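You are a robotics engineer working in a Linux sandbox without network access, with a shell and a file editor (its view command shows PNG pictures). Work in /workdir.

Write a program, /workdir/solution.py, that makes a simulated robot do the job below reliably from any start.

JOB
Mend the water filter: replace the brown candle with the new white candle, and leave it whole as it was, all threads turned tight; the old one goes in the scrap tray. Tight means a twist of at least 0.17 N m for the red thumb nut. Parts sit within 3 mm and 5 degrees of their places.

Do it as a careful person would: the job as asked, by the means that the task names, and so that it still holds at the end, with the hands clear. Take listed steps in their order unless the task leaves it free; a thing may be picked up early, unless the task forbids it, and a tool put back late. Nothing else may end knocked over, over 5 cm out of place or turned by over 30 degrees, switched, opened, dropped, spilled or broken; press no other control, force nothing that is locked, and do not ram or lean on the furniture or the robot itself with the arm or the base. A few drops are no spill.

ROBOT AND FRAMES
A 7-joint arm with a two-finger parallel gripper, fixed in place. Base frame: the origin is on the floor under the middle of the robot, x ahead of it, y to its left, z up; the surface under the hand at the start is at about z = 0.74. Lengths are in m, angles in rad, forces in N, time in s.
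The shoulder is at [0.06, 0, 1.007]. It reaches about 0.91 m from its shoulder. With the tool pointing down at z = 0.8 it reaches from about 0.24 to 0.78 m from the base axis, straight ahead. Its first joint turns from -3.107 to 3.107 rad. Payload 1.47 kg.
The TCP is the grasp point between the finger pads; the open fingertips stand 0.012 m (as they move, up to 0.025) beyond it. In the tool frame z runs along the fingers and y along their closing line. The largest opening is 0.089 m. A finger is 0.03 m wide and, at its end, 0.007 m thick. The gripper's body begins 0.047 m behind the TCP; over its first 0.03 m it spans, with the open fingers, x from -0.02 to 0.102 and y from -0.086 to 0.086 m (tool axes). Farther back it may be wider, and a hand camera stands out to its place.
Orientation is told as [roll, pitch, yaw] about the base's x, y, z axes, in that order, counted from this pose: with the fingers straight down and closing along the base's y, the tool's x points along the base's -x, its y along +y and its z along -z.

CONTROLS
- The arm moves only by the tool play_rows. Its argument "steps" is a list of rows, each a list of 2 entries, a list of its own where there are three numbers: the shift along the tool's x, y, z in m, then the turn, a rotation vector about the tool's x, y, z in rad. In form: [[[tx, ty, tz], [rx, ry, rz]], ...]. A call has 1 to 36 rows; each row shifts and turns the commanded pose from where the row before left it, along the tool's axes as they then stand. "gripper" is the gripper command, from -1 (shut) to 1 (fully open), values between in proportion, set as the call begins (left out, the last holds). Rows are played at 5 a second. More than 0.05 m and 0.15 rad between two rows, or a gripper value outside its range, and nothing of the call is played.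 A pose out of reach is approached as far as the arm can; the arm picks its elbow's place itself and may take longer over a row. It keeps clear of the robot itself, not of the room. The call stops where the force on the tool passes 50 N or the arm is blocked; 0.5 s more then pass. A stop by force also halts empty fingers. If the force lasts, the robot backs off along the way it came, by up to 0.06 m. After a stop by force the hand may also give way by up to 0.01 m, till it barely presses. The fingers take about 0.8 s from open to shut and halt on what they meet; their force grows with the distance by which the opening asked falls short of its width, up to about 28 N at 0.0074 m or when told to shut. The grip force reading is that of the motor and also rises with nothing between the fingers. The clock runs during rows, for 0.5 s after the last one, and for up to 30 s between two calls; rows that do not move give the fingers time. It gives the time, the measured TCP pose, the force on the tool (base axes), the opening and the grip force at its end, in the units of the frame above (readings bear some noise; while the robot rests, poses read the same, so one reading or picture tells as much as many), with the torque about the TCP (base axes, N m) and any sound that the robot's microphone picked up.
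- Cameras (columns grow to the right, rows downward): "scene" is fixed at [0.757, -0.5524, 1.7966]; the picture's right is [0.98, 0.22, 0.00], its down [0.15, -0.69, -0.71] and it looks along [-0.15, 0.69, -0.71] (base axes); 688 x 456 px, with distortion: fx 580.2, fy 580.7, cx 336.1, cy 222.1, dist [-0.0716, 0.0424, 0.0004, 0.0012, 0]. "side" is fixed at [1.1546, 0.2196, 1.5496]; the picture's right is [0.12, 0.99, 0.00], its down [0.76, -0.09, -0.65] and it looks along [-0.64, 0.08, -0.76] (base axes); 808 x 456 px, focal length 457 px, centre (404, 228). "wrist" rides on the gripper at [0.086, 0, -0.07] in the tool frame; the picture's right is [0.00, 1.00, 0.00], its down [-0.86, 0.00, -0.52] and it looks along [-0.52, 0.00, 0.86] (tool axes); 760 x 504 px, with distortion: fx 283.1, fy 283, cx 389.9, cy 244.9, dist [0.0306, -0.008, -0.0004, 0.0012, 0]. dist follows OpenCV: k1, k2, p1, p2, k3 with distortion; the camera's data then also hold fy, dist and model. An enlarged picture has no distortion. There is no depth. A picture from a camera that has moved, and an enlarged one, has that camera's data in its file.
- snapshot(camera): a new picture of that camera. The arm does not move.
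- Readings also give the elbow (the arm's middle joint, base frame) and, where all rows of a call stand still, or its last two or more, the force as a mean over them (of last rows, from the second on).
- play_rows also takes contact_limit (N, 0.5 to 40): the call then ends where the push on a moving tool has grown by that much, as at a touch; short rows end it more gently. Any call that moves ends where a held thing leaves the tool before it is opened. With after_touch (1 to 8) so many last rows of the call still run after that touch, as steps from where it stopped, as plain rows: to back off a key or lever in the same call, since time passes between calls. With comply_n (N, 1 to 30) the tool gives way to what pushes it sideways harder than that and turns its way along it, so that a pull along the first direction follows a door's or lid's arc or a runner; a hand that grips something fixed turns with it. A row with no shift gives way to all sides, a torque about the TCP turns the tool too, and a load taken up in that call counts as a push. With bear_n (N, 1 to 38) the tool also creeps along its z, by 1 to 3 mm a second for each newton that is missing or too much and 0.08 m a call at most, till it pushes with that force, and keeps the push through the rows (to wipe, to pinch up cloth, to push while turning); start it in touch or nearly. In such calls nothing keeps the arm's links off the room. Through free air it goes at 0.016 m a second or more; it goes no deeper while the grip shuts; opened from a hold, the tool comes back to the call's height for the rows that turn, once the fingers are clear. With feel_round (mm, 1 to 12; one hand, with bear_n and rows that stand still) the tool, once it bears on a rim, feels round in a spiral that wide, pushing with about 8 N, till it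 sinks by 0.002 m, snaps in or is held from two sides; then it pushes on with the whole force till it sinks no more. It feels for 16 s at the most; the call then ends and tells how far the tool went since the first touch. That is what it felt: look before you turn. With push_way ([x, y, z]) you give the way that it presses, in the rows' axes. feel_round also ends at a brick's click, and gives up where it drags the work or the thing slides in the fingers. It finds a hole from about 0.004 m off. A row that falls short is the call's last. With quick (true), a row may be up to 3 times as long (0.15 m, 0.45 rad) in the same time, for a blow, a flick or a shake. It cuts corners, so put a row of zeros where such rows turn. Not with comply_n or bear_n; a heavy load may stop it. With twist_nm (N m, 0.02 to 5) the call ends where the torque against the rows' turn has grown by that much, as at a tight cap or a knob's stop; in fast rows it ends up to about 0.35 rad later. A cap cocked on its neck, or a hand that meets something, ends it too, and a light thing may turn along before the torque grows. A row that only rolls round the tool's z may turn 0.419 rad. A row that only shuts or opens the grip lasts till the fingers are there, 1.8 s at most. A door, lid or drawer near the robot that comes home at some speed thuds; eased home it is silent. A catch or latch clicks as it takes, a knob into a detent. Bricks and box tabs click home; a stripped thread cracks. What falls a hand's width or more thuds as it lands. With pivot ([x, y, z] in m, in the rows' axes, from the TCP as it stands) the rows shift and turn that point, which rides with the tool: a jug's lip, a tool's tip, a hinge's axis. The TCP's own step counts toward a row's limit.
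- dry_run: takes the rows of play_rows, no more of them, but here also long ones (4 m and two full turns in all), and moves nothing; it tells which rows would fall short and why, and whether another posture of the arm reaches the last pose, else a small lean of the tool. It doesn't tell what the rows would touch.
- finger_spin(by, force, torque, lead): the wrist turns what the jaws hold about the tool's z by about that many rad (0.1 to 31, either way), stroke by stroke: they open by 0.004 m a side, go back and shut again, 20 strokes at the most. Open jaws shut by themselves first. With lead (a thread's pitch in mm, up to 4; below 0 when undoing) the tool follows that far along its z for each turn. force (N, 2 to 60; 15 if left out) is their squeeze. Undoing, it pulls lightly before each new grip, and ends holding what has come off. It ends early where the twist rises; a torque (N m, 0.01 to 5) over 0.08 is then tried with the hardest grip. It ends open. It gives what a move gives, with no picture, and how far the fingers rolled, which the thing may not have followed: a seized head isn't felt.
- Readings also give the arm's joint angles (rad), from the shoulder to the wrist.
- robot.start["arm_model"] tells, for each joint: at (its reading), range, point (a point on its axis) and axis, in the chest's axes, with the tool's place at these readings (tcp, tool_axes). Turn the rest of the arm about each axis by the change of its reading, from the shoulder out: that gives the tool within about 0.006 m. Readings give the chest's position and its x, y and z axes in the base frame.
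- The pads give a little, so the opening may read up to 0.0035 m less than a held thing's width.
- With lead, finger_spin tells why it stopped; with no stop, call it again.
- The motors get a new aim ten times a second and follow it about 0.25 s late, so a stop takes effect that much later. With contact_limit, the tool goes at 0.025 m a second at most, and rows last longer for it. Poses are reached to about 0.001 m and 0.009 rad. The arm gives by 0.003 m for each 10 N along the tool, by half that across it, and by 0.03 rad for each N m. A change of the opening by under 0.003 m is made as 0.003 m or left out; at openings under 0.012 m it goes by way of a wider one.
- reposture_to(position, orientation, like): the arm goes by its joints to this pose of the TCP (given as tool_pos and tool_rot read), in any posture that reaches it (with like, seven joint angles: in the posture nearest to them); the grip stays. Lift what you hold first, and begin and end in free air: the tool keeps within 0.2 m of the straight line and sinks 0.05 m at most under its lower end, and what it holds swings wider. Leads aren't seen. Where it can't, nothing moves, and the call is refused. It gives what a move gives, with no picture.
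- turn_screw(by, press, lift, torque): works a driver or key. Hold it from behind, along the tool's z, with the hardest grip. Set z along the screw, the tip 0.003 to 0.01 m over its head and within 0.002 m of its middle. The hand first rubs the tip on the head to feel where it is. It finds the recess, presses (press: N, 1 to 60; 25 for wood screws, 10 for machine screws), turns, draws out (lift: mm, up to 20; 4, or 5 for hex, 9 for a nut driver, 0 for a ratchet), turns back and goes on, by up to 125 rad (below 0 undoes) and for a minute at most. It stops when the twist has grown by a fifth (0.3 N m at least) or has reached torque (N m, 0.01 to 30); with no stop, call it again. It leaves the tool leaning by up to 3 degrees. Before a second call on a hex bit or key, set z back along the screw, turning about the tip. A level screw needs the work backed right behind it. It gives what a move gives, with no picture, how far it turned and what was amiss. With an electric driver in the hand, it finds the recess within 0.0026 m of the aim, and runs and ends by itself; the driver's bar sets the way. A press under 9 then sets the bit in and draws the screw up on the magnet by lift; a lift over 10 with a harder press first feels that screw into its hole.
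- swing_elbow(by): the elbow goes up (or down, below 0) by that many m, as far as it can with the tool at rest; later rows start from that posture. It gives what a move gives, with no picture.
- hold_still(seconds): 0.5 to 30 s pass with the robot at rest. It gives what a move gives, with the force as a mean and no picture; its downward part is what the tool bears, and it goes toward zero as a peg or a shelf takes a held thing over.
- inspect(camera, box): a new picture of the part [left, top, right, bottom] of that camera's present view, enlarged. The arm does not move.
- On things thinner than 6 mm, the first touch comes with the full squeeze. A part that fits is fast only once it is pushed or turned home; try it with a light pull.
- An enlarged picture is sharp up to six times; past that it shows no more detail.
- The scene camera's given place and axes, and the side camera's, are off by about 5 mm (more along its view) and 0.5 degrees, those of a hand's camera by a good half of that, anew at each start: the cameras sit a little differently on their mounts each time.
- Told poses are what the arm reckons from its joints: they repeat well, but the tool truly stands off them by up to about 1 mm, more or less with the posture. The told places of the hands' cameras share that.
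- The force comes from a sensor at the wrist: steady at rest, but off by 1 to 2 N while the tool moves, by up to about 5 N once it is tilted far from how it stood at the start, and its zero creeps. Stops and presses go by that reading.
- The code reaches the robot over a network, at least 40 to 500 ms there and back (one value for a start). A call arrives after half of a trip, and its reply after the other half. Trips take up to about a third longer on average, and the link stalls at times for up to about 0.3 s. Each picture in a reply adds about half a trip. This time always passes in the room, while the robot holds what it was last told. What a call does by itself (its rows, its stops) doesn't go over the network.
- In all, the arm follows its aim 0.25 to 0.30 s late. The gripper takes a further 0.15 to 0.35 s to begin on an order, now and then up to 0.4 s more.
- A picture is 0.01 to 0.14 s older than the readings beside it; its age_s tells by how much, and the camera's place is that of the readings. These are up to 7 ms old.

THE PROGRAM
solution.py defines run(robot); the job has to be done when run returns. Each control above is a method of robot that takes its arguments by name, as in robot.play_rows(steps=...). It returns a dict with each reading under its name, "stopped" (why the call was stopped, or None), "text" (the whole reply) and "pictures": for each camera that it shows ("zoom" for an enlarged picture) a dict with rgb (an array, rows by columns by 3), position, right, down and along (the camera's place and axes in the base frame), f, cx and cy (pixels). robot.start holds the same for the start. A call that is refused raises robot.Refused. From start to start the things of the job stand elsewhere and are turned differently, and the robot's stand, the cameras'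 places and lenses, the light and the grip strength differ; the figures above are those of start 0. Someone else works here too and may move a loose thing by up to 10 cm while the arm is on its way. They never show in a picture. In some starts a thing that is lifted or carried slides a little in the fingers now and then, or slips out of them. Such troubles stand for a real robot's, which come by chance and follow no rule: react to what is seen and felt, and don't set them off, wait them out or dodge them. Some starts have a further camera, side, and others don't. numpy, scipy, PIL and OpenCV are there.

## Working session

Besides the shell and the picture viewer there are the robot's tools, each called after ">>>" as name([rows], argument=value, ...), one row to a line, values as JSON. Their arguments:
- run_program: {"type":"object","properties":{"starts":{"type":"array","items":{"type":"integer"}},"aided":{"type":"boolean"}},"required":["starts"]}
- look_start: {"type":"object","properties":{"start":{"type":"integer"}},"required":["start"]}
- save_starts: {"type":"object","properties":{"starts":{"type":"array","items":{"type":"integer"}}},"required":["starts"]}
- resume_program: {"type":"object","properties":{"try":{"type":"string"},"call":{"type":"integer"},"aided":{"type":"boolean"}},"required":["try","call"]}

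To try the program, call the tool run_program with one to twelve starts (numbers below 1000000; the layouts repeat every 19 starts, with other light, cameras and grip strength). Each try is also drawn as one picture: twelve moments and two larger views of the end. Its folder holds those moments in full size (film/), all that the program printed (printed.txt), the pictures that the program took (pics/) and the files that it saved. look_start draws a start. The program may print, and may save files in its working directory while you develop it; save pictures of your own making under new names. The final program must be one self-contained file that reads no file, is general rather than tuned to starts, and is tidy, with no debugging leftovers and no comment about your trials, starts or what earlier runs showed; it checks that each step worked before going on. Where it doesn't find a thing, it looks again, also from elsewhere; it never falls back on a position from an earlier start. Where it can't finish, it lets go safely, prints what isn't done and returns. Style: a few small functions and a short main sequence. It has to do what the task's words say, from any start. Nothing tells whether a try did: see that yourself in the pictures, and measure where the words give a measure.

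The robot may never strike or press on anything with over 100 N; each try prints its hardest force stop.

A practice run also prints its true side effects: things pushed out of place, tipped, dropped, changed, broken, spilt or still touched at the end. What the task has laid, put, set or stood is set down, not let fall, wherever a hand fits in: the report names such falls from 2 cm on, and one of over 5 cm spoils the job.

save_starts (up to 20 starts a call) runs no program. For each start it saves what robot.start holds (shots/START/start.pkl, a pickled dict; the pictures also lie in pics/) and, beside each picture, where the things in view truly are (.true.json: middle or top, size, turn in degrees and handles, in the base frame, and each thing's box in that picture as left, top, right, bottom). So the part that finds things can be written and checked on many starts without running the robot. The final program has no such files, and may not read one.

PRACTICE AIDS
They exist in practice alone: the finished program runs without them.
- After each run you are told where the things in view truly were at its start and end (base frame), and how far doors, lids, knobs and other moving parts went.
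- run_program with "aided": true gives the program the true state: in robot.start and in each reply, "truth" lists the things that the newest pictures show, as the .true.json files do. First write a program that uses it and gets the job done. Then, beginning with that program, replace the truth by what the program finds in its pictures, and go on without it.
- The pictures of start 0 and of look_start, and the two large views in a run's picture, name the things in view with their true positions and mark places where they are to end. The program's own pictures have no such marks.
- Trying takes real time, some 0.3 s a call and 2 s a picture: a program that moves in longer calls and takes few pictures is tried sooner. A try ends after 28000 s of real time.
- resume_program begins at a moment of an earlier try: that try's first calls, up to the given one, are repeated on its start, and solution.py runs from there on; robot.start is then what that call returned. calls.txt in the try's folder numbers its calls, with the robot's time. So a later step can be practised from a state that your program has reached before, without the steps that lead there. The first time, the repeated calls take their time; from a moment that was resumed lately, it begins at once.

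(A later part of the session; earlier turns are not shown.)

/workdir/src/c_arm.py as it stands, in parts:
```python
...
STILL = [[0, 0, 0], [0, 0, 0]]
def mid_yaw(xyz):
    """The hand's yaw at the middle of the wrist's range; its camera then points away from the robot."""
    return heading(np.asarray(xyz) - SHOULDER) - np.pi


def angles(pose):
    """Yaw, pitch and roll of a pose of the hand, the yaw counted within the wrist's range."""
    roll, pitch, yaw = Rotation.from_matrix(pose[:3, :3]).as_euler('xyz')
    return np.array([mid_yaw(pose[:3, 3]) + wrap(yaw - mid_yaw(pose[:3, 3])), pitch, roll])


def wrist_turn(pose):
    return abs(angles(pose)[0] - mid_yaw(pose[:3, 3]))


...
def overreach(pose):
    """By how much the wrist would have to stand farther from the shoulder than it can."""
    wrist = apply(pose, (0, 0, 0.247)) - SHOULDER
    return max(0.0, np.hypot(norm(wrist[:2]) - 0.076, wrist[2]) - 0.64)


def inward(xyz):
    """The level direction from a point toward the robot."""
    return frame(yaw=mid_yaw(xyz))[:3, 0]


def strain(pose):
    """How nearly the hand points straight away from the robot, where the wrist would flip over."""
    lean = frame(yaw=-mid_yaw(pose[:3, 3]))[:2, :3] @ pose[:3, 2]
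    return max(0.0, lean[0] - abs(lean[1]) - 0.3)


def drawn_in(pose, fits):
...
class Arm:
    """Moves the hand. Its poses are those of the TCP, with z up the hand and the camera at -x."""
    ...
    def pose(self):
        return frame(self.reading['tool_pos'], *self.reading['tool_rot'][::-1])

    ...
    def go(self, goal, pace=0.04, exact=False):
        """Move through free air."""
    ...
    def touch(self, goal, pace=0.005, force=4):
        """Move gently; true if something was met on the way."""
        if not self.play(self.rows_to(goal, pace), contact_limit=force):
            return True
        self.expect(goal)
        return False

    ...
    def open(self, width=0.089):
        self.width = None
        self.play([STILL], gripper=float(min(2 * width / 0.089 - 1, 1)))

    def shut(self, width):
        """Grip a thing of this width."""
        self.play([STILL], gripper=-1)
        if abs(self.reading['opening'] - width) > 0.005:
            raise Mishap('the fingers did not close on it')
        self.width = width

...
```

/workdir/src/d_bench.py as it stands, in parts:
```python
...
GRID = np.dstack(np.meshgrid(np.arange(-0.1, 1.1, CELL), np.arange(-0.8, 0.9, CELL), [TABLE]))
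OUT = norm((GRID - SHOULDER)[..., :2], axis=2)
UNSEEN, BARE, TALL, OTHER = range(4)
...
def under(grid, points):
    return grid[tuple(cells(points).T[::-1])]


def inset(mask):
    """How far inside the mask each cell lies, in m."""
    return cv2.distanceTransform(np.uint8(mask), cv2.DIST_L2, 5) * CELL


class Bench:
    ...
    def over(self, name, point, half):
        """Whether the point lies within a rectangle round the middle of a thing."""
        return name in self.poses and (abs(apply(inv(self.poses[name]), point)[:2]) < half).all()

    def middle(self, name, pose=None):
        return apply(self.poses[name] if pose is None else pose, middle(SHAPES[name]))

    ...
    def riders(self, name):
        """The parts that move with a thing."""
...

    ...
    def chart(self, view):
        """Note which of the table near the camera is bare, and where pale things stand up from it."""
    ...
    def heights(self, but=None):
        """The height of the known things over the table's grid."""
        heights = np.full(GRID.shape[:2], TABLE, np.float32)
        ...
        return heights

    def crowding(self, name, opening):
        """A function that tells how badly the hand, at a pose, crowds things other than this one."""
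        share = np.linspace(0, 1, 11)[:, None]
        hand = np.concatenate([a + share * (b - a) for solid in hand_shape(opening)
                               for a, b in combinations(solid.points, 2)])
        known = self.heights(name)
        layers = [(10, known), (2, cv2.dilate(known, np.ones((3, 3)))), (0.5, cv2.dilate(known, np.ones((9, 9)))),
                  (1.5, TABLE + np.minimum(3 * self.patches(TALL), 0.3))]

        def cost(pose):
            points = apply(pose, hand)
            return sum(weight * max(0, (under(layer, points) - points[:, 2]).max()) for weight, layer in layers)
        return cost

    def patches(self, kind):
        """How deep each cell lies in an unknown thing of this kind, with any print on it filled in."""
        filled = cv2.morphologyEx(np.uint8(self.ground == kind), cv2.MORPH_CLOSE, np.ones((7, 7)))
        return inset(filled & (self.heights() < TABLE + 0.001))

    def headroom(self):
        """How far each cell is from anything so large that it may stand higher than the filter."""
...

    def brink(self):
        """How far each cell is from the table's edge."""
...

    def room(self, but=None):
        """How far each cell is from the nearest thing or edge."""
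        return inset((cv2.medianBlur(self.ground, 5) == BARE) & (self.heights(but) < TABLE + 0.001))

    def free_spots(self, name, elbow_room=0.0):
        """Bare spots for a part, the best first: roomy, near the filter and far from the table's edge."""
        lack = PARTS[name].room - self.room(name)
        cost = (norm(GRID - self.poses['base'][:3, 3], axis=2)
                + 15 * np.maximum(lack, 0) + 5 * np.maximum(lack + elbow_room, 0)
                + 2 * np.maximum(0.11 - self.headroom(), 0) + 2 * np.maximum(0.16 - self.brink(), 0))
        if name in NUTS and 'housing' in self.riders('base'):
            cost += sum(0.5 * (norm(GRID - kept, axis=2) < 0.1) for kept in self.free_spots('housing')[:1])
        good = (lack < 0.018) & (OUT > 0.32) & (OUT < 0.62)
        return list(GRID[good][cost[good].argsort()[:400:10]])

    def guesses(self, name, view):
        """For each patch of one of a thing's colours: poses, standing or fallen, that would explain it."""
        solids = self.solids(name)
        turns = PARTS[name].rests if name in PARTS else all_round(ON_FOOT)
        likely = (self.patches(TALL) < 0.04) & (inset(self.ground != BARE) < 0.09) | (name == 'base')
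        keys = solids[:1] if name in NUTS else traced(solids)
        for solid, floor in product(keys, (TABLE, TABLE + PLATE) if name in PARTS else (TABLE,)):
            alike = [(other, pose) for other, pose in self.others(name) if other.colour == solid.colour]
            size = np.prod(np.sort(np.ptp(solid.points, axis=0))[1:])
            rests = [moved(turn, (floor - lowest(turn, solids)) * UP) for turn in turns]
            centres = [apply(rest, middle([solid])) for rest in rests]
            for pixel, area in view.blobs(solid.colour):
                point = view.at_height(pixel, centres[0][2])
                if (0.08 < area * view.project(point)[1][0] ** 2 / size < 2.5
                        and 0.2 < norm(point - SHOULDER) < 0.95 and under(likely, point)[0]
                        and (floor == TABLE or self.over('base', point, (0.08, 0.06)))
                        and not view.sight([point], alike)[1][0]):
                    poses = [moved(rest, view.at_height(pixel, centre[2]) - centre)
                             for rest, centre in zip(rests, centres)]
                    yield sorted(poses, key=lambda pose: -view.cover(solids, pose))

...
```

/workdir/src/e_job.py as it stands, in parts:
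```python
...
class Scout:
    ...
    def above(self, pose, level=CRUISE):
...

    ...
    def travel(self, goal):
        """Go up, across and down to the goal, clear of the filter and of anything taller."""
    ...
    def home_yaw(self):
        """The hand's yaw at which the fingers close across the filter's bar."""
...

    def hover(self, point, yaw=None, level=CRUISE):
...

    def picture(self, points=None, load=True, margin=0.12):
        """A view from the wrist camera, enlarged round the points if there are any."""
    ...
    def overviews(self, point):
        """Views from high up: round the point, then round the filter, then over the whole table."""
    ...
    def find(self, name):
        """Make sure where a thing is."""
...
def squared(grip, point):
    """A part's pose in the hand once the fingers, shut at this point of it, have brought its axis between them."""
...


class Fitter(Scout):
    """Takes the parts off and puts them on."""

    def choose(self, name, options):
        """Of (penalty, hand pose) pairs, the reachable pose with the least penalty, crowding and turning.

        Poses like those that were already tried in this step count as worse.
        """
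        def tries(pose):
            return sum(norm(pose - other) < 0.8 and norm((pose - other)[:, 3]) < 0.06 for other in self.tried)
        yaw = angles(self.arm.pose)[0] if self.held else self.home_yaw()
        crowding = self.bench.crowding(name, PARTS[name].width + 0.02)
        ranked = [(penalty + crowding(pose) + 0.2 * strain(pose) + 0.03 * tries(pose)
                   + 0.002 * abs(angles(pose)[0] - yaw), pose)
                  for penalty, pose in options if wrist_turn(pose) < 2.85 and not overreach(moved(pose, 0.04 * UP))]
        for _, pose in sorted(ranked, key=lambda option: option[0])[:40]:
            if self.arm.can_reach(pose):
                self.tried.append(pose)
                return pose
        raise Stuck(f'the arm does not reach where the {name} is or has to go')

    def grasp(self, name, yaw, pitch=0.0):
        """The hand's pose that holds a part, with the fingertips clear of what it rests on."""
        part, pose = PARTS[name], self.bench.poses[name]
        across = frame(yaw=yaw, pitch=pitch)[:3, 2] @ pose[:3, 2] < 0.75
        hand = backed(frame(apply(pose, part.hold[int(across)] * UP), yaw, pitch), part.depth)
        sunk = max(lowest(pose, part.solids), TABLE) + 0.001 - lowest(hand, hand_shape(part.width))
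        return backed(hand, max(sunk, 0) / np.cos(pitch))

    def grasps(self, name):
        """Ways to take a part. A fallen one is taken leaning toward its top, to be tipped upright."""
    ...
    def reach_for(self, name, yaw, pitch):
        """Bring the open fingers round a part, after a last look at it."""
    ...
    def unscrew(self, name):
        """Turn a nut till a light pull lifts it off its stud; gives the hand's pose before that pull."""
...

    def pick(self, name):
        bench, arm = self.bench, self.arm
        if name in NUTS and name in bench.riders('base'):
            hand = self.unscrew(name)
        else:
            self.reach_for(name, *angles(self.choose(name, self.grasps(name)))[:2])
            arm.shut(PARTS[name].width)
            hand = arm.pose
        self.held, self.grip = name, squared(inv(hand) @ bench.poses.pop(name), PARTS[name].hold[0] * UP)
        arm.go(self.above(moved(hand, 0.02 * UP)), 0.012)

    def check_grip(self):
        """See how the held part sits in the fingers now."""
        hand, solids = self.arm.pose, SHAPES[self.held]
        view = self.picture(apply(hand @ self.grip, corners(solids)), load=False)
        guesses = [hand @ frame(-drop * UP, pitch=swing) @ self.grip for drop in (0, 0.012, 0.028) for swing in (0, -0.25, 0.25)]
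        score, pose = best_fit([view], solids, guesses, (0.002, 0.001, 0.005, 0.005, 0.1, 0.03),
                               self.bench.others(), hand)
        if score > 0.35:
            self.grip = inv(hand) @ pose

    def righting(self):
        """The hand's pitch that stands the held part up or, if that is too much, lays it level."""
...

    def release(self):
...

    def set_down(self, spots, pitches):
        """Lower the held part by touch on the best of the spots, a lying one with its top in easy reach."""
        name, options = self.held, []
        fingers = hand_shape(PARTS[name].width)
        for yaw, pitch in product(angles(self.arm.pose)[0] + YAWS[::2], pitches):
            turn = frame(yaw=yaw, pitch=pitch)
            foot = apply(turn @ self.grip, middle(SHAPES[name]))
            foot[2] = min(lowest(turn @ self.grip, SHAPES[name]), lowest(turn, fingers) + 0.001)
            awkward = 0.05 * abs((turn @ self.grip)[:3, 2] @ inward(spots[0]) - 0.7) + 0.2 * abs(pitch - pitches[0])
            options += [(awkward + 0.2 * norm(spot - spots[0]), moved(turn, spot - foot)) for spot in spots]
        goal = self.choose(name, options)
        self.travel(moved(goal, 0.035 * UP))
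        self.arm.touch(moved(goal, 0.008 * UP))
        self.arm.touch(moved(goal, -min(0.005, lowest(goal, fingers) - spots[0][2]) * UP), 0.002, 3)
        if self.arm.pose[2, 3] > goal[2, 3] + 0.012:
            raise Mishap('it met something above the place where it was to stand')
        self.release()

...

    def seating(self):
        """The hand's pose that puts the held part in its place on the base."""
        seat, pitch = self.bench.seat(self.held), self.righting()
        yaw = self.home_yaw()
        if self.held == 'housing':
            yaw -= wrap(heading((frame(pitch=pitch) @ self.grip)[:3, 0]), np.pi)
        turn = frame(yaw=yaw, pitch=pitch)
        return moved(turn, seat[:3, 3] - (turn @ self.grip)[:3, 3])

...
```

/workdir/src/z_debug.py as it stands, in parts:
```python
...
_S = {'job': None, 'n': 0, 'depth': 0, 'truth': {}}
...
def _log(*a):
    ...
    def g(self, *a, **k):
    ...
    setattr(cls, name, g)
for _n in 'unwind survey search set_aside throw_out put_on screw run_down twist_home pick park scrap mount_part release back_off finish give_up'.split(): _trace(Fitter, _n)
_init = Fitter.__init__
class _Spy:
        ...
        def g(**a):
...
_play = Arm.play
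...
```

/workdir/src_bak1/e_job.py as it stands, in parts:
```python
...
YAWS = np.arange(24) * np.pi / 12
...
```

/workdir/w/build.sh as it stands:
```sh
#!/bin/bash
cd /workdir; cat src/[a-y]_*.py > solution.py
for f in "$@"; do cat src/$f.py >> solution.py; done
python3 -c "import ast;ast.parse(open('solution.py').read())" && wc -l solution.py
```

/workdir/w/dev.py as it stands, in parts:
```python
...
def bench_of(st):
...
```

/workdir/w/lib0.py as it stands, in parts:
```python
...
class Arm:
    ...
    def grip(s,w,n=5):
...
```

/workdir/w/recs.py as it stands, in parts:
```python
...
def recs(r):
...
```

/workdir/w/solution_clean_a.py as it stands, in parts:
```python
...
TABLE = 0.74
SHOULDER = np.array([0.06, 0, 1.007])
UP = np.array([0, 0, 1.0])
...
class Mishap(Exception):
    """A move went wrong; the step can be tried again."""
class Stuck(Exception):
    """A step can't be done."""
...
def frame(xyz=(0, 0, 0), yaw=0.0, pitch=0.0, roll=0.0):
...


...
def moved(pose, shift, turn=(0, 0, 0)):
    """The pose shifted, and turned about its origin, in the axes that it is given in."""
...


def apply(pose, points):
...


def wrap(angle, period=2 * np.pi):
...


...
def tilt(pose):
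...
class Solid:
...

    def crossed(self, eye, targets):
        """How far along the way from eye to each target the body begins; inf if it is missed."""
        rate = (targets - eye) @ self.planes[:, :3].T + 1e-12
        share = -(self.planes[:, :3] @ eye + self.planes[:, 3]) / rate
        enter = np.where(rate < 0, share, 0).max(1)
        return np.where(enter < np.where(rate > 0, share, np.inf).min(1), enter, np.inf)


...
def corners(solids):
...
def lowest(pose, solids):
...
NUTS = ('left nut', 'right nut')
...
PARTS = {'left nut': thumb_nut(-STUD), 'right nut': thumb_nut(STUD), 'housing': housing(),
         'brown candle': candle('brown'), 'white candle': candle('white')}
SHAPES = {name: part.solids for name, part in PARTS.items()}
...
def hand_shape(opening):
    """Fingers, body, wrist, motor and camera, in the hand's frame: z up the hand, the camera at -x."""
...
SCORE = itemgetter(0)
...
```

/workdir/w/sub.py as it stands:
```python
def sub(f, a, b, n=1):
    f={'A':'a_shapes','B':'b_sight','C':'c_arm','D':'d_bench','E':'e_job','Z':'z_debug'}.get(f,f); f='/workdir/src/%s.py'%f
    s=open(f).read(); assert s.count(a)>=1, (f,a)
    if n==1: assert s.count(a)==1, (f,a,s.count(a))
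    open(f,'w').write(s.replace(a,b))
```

View /workdir/w/m.png

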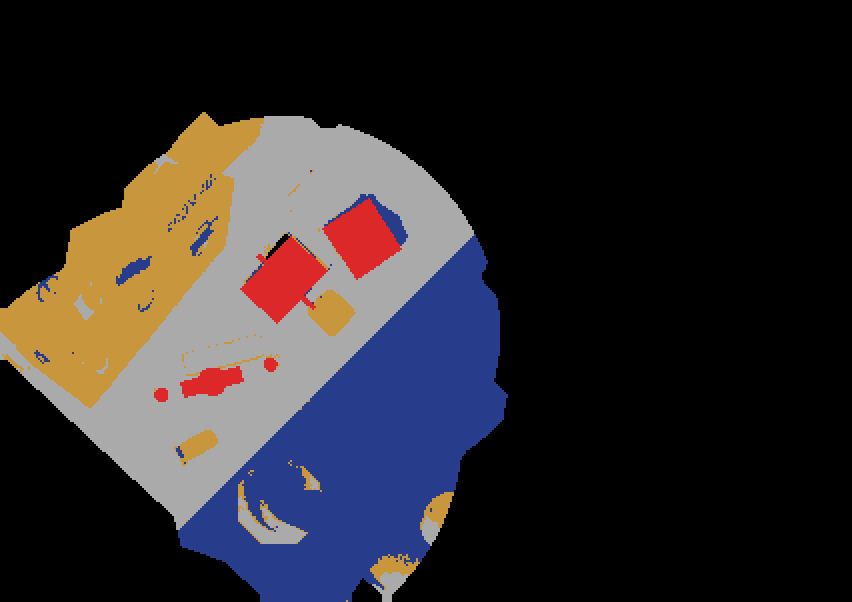

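View /workdir/runs/022_start9/film/10_775s.png

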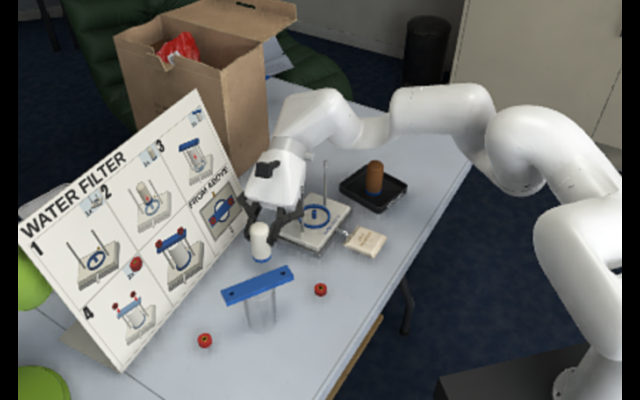

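```bash
cd /workdir; python3 - <<'E'
exec(open('w/sub.py').read())
sub('A','''    def crossed(self, eye, targets):''','''    def filling(self):
        """Points along its edges and all through it."""
        edges = [np.linspace(a, b, 11) for a, b in combinations(self.points, 2)]
        ticks = [np.linspace(a, b, int((b - a) / 0.01) + 2) for a, b in zip(self.points.min(0), self.points.max(0))]
        points = np.concatenate([*edges, list(product(*ticks))])
        return points[(points @ self.planes[:, :3].T + self.planes[:, 3]).max(1) < 1e-5]

    def crossed(self, eye, targets):''')
s=open('src/d_bench.py').read()
a=s.index('    def crowding'); b=s.index('    def patches')
s=s[:a]+'''    def crowding(self, name, opening):
        """A function that tells how badly the hand, at a pose, crowds things other than this one."""
        hand = np.concatenate([solid.filling() for solid in hand_shape(opening)])
        layers = np.dstack([*(cv2.dilate(self.heights(name), np.ones((k, k))) for k in (1, 3, 9)),
                            TABLE + np.minimum(3 * self.patches(TALL), 0.3)])

        def cost(pose):
            points = apply(pose, hand)
            return (under(layers, points) - points[:, 2:]).max(0).clip(0) @ (10, 3, 1, 1.5)
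        return cost

'''+s[b:]
a=s.index('    def room'); b=s.index('    def guesses')
s=s[:a]+'''    def room(self, but=None):
        """How far each cell is from the nearest thing or edge."""
        return inset((cv2.medianBlur(self.ground, 5) == BARE) & (self.heights(but) < TABLE + 0.001))

    def free_spots(self, name, elbow_room=0.0):
        """Bare spots for a part with their costs, the best first: roomy, near the filter, far from the edge."""
        lack = PARTS[name].room - self.room(name)
        cost = (0.2 * norm(GRID - self.poses['base'][:3, 3], axis=2)
                + 3 * np.maximum(lack, 0) + np.maximum(lack + elbow_room, 0)
                + 0.4 * np.maximum(0.11 - self.headroom(), 0) + 0.4 * np.maximum(0.16 - self.brink(), 0))
        if name in NUTS and 'housing' in self.riders('base'):
            cost += sum(0.1 * (norm(GRID - kept, axis=2) < 0.1) for _, kept in self.free_spots('housing')[:1])
        good = (lack < 0.018) & (OUT > 0.32) & (OUT < 0.62)
        spots = []
        for spot in sorted(zip(cost[good], GRID[good]), key=SCORE)[:2000]:
            if all(abs(spot[1] - other).max() > 0.018 for _, other in spots):
                spots.append(spot)
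        return spots

'''+s[b:]
open('src/d_bench.py','w').write(s)

sub('C','''def strain(pose):
    """How nearly the hand points straight away from the robot, where the wrist would flip over."""
    lean = frame(yaw=-mid_yaw(pose[:3, 3]))[:2, :3] @ pose[:3, 2]
    return max(0.0, lean[0] - abs(lean[1]) - 0.3)
''','''def strain(pose):
    """How far the hand leans straight at the robot, which flips the wrist, or out over the far table."""
    near, side = frame(yaw=-mid_yaw(pose[:3, 3]))[:2, :3] @ pose[:3, 2]
    out = norm((pose[:3, 3] - SHOULDER)[:2])
    return max(0.0, near - abs(side) - 1.5 * (out - 0.2), min(out - 0.5 - near, -near))
''')
s=open('src/e_job.py').read()
a=s.index('    def choose'); b=s.index('    def grasp(')
s=s[:a]+'''    def choose(self, name, options, opening=None):
        """Of (penalty, hand pose) pairs, the reachable one that costs least, with its cost.

        Crowding, leaning and turning add to the cost, and so does having tried a like pose in this step.
        """
        def cost(pose):
            tries = sum(norm(pose - other) < 0.8 and norm((pose - other)[:, 3]) < 0.06 for other in self.tried)
            return crowding(pose) + 0.1 * strain(pose) + 0.002 * abs(angles(pose)[0] - yaw) + 0.03 * tries

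        yaw = angles(self.arm.pose)[0] if self.held else self.home_yaw()
        crowding = self.bench.crowding(name, opening or PARTS[name].width + 0.02)
        ranked = [(penalty + cost(pose), pose) for penalty, pose in options
                  if wrist_turn(pose) < 2.85 and not overreach(moved(pose, 0.04 * UP))]
        for option in sorted(ranked, key=SCORE)[:40]:
            if self.arm.can_reach(option[1]):
                return option
        raise Stuck(f'the arm does not reach where the {name} is or has to go')

'''+s[b:]
a=s.index('    def pick('); b=s.index('    def check_grip')
s=s[:a]+'''    def shove(self, name):
        """Push a part out into the open with the fingers shut."""
        bench, options = self.bench, []
        points, centre = apply(bench.poses[name], corners(SHAPES[name])), bench.middle(name)
        floor = points[:, 2].min()
        blocked = bench.heights(name) > floor + 0.004
        room = np.minimum.reduce([inset(~blocked) - 3 * inset(blocked), bench.brink() - 0.07, bench.headroom() - 0.07])
        for yaw in YAWS:
            way = frame(yaw=yaw)[:3, 0]
            start = centre + ((points - centre) @ way).min() * way - 0.024 * way + (floor + 0.028 - centre[2]) * UP
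            gain = sum(under(room, points + step * way).min() for step in (0.02, 0.04, 0.06))
            options.append((-gain, frame(start, yaw)))
        _, start = self.choose(name, options, 0.001)
        self.tried.append(start)
        self.arm.open(0.003)
        self.travel(start)
        self.arm.touch(start @ frame((0.065, 0, 0)), force=2.5)
        self.arm.go(self.arm.pose @ frame((-0.008, 0, 0.05)))
        bench.poses[name] = moved(bench.poses[name], 0.05 * start[:3, 0])

    def pick(self, name):
        bench, arm = self.bench, self.arm
        if name in NUTS and name in bench.riders('base'):
            hand = self.unscrew(name)
        else:
            cost, hand = self.choose(name, self.grasps(name))
            if cost > 0.2 and bench.middle(name)[2] < TABLE + 0.05:
                self.shove(name)
                raise Mishap('it lay too close to something and had to be pushed clear')
            self.tried.append(hand)
            self.reach_for(name, *angles(hand)[:2])
            arm.shut(PARTS[name].width)
            hand = arm.pose
        self.held, self.grip = name, squared(inv(hand) @ bench.poses.pop(name), PARTS[name].hold[0] * UP)
        arm.go(self.above(moved(hand, 0.02 * UP)), 0.012)

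'''+s[b:]
a=s.index('    def set_down('); b=s.index('    def seating')
s=s[:a]+'''    def placing(self, spots, pitches):
        """The hand's pose that rests the held part on the best of the spots, a lying one with its top in reach."""
        solids, fingers, options = SHAPES[self.held], hand_shape(PARTS[self.held].width), []
        for yaw, pitch in product(angles(self.arm.pose)[0] + YAWS[::2], pitches):
            turn = frame(yaw=yaw, pitch=pitch)
            foot = apply(turn @ self.grip, middle(solids))
            foot[2] = min(lowest(turn @ self.grip, solids), lowest(turn, fingers) + 0.001)
            options += [(cost + 0.05 * abs((turn @ self.grip)[:3, 2] @ inward(spot) - 0.7)
                         + 0.2 * abs(pitch - pitches[0]), moved(turn, spot - foot)) for cost, spot in spots]
        return self.choose(self.held, options)[1]

    def set_down(self, goal, floor):
        """Lower the held part by touch till it rests on the floor at this height, and let go."""
        self.tried.append(goal)
        self.travel(moved(goal, 0.035 * UP))
        self.arm.touch(moved(goal, 0.008 * UP))
        slack = min(0.005, lowest(goal, hand_shape(PARTS[self.held].width)) - floor)
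        self.arm.touch(moved(goal, -slack * UP), 0.002, 3)
        if self.arm.pose[2, 3] > goal[2, 3] + 0.012:
            raise Mishap('it met something above the place where it was to stand')
        self.release()

    def park(self):
        """Set the held part on a bare spot of the table, as upright as the hand can turn it."""
        free_spots = partial(self.bench.free_spots, self.held, 0.03 * (tilt(self.grip) > 0.6))
        for _ in chain(range(3), self.overviews(self.arm.pose[:3, 3])):
            if free_spots():
                aim = self.placing(free_spots(), [self.righting()])[:3, 3]
                self.hover(aim, angles(self.arm.pose)[0])
                self.bench.chart(self.picture())
                spots = [(cost, spot) for cost, spot in free_spots() if norm((spot - aim)[:2]) < 0.1]
                if spots:
                    self.check_grip()
                    return self.set_down(self.placing(spots, [self.righting()]), TABLE)
        raise Stuck('there is no bare spot on the table')

    def scrap(self):
        self.find('tray')
        self.check_grip()
        spot = self.bench.poses['tray'][:3, 3] + 0.004 * UP
        level = min(wrap(-np.arctan2(self.grip[0, 2], self.grip[2, 2]) + np.arange(4) * np.pi / 2), key=abs)
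        spots = [(0, spot), (0.0025, spot + 0.012 * inward(spot))]
        self.set_down(self.placing(spots, level + np.arange(8) * 0.09), spot[2])

'''+s[b:]
open('src/e_job.py','w').write(s)
sub('Z',"'unwind survey search","'shove unwind survey search")
E
cat >> src/z_debug.py <<'E'
_ch = Fitter.choose
def _choose(self, name, options, *a):
    t = _time.process_time(); r = _ch(self, name, options, *a)
    _log('choose', len(options), '%.1fs cost %.3f' % (_time.process_time() - t, r[0]), np.round(r[1][:3, 3], 3), np.round(angles(r[1]), 2)); return r
Fitter.choose = _choose
E
cat > src/z_slip.py <<'E'

_rng = np.random.default_rng(); _left = {}
def _slip(f, tag):
    name = f.held; f.arm.width = None
    _play(f.arm, [STILL] * 2, gripper=float(min(2 * (PARTS[name].width + 0.012) / 0.089 - 1, 1))); _play(f.arm, [STILL] * 3); _play(f.arm, [STILL], gripper=-1)
    f.robot.snapshot(camera='scene')
    _log('INJECT', tag, f.arm.reading['tool_pos'], [(t['name'], t.get('centre'), t.get('tilt')) for t in _S['truth'] if name.split()[-1] in t['name']])
    raise Mishap('injected slip')
_go = Arm.go
def _g(self, goal, pace=0.04, exact=False):
    f = _S['job']; who = _sys._getframe(1).f_code.co_name
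    if f.held and who == 'pick':
        key = (f.held, _S.get('phase'))
        if key not in _left:
            _left[key] = None; u = _rng.random(); p = 0.3 if f.held in NUTS else 0.75
            if u < 0.8 * p:
                _go(self, moved(self.pose, _rng.uniform(0.3, 1) * (goal - self.pose)[:3, 3]), pace); _slip(f, 'lift ' + f.held)
            elif u < p: _left[key] = 'carry'
    if f.held and who == 'travel' and _left.get((f.held, _S.get('phase'))) == 'carry' and norm((goal - self.pose)[:2, 3]) > 0.05:
        _left[f.held, _S.get('phase')] = None
        _go(self, moved(self.pose, _rng.uniform(0.2, 1) * (goal - self.pose)[:3, 3]), pace); _slip(f, 'carry ' + f.held)
    _go(self, goal, pace, exact)
Arm.go = _g
_po = Fitter.put_on
def _sc(self, name): _S['phase'] = 'on'; _po(self, name)
Fitter.put_on = _sc
def _end(self, *a): raise Stuck('test ends')
Fitter.screw = _end
_pr2 = print
def print(*a, **k): _pr2(*[x[:70] if isinstance(x, str) else x for x in a], **k)
E
w/build.sh z_debug z_slip
cat > w/t19.py <<'E'
exec(open('/workdir/w/dev.py').read())
class FakeArm(Arm):
    def can_reach(self,g): return True
def fitter_of(st):
    f=Fitter.__new__(Fitter); f.bench=bench_of(st); f.arm=FakeArm.__new__(FakeArm); f.arm.reading=st['reading']; f.held,f.grip,f.tried=st['held'],st['grip'],[]
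    return f
if __name__=='__main__':
  import glob,os
  for r in sorted(os.path.basename(d) for d in glob.glob('/workdir/runs/022*')+glob.glob('/workdir/runs/015*')):
    for x in recs(r):
        if x['kind']!='pic': continue
        ch=[c[0] for c in x['chain']]
        f=fitter_of(x['state'])
        if ch[0]=='park' and (r<'02' or tilt(f.grip)>0.6):
            t=time.time(); sp=f.bench.free_spots(f.held,0.03*(tilt(f.grip)>0.6))
            if not sp: print(r,'no spots'); continue
            t1=time.time(); g=f.placing(sp,[f.righting()])
            print(r,'%.0f'%x['state']['reading']['clock'],f.held,len(sp),'%.1f %.1fs'%(t1-t,time.time()-t1),'old',f.arm.pose[:2,3].round(2),'new',g[:2,3].round(2),(angles(g)-[mid_yaw(g[:3,3]),0,0]).round(1)[:2],'crowd %.3f'%f.bench.crowding(f.held,PARTS[f.held].width+0.02)(g))
E
python3 w/t19.py
```

```text
1396 solution.py
015_start100 161 left nut 88 0.1 0.6s old [0.44 0.41] new [0.45 0.45] [-1.  0.] crowd 0.000
015_start100 301 right nut 85 0.2 0.7s old [0.54 0.16] new [0.54 0.17] [0.1 0. ] crowd 0.000
015_start100 346 housing 26 0.0 0.2s old [0.37 0.34] new [0.37 0.36] [1.6 0. ] crowd 0.000
015_start101 177 left nut 75 0.2 0.6s old [ 0.58 -0.27] new [ 0.59 -0.29] [ 1.1 -0. ] crowd 0.000
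015_start101 311 right nut 82 0.2 0.7s old [ 0.51 -0.12] new [ 0.59 -0.31] [ 2.2 -0. ] crowd 0.009
015_start101 365 housing 30 0.0 0.3s old [ 0.39 -0.09] new [ 0.4 -0.1] [1.9 0. ] crowd 0.000
015_start102 179 left nut 82 0.2 0.7s old [0.31 0.29] new [0.3  0.38] [2.1 0. ] crowd 0.000
015_start102 331 right nut 83 0.2 0.7s old [0.44 0.14] new [0.3  0.38] [ 2.2 -0. ] crowd 0.000
015_start102 394 housing 59 0.1 0.5s old [0.58 0.32] new [0.58 0.32] [ 1.6 -0. ] crowd 0.000
015_start103 160 left nut 81 0.2 0.6s old [0.56 0.11] new [0.37 0.44] [ 1.5 -0. ] crowd 0.000
015_start103 289 right nut 79 0.1 0.5s old [0.61 0.05] new [0.37 0.44] [ 1.5 -0. ] crowd 0.000
015_start103 347 housing 26 0.0 0.2s old [0.39 0.32] new [0.4  0.31] [1.7 0. ] crowd 0.000
015_start104 152 left nut 81 0.2 0.6s old [0.51 0.15] new [0.35 0.46] [ 1.4 -0. ] crowd 0.000
015_start105 155 left nut 87 0.2 0.7s old [0.42 0.4 ] new [0.6  0.24] [ 0.1 -0. ] crowd 0.000
015_start105 158 left nut 87 0.2 0.7s old [0.57 0.26] new [0.6  0.24] [ 0.1 -0. ] crowd 0.000
015_start105 291 right nut 89 0.2 0.7s old [0.5  0.26] new [0.34 0.55] [1. 0.] crowd 0.000
015_start105 336 housing 50 0.1 0.4s old [0.38 0.41] new [0.4  0.47] [1.1 0. ] crowd 0.000
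015_start106 161 left nut 83 0.2 0.5s old [0.56 0.35] new [0.59 0.32] [0.4 0. ] crowd 0.000
015_start106 282 right nut 80 0.2 0.6s old [0.48 0.14] new [0.52 0.15] [ 2.2 -0. ] crowd 0.000
015_start106 334 housing 62 0.1 0.5s old [0.3  0.28] new [0.26 0.4 ] [ 1.4 -0. ] crowd 0.000
015_start107 179 left nut 82 0.2 0.6s old [0.56 0.3 ] new [0.66 0.08] [2.8 0. ] crowd 0.000
015_start107 315 right nut 84 0.1 0.7s old [0.64 0.08] new [0.66 0.08] [2.8 0. ] crowd 0.000
015_start107 373 housing 27 0.0 0.2s old [0.42 0.22] new [0.42 0.24] [ 2.3 -0. ] crowd 0.000
022_start12 766 white candle 62 0.1 0.4s old [0.44 0.28] new [0.43 0.28] [-0.9  0. ] crowd 0.000
022_start12 923 white candle 74 0.1 0.5s old [0.45 0.3 ] new [0.42 0.22] [0.9 1.1] crowd 0.000
022_start12 952 white candle 76 0.1 0.6s old [0.49 0.33] new [0.42 0.22] [0.9 1.1] crowd 0.000
022_start15 417 right nut 81 0.2 0.6s old [0.46 0.38] new [0.5  0.11] [1.2 1.1] crowd 0.002
022_start15 444 right nut 79 0.2 0.6s old [0.33 0.51] new [0.33 0.5 ] [-1.2  0.9] crowd 0.000
022_start15 816 white candle 69 0.1 0.5s old [0.44 0.4 ] new [0.39 0.48] [-1.5  1.1] crowd 0.000
022_start3 453 right nut 83 0.1 0.5s old [0.42 0.15] new [0.41 0.17] [-1.5  1.1] crowd 0.002
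022_start3 513 right nut 83 0.1 0.6s old [0.42 0.15] new [0.41 0.17] [-1.5  1.1] crowd 0.002
022_start3 946 white candle 78 0.1 0.6s old [0.36 0.37] new [0.36 0.39] [-1.4  1.1] crowd 0.000
022_start5 303 left nut 81 0.2 0.5s old [0.3  0.56] new [0.3  0.54] [-1.1  1.1] crowd 0.002
022_start5 555 right nut 84 0.2 0.6s old [0.44 0.42] new [0.55 0.12] [1.3 1.1] crowd 0.002
022_start5 587 right nut 85 0.2 0.5s old [0.44 0.42] new [0.27 0.48] [-1.2  0.9] crowd 0.000
022_start5 1193 housing 57 0.0 0.3s old [0.27 0.46] new [0.25 0.46] [-1.1  1.1] crowd 0.000
022_start5 1413 white candle 51 0.0 0.4s old [0.55 0.14] new [0.54 0.13] [0.7 1.1] crowd 0.000
022_start5 1418 white candle 80 0.1 0.6s old [0.37 0.38] new [0.37 0.37] [0.9 1.1] crowd 0.000
022_start8 234 left nut 83 0.3 0.6s old [0.33 0.53] new [0.31 0.54] [-1.7  1.1] crowd 0.000
022_start8 262 left nut 84 0.3 0.6s old [0.33 0.53] new [0.37 0.35] [-1.9  0.8] crowd 0.000
022_start8 274 left nut 82 0.2 0.5s old [0.33 0.53] new [0.31 0.54] [-1.7  1.1] crowd 0.000
022_start8 348 left nut 82 0.2 0.6s old [0.4  0.31] new [0.39 0.32] [-1.3  1.1] crowd 0.002
022_start9 717 white candle 24 0.0 0.2s old [0.44 0.45] new [0.38 0.29] [-0.8  1.1] crowd 0.000
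022_start9 742 white candle 36 0.0 0.3s old [0.44 0.45] new [0.22 0.45] [-0.7  1.1] crowd 0.000
022_start9 763 white candle 55 0.1 0.4s old [0.44 0.45] new [0.19 0.55] [-0.8  1.1] crowd 0.000
```

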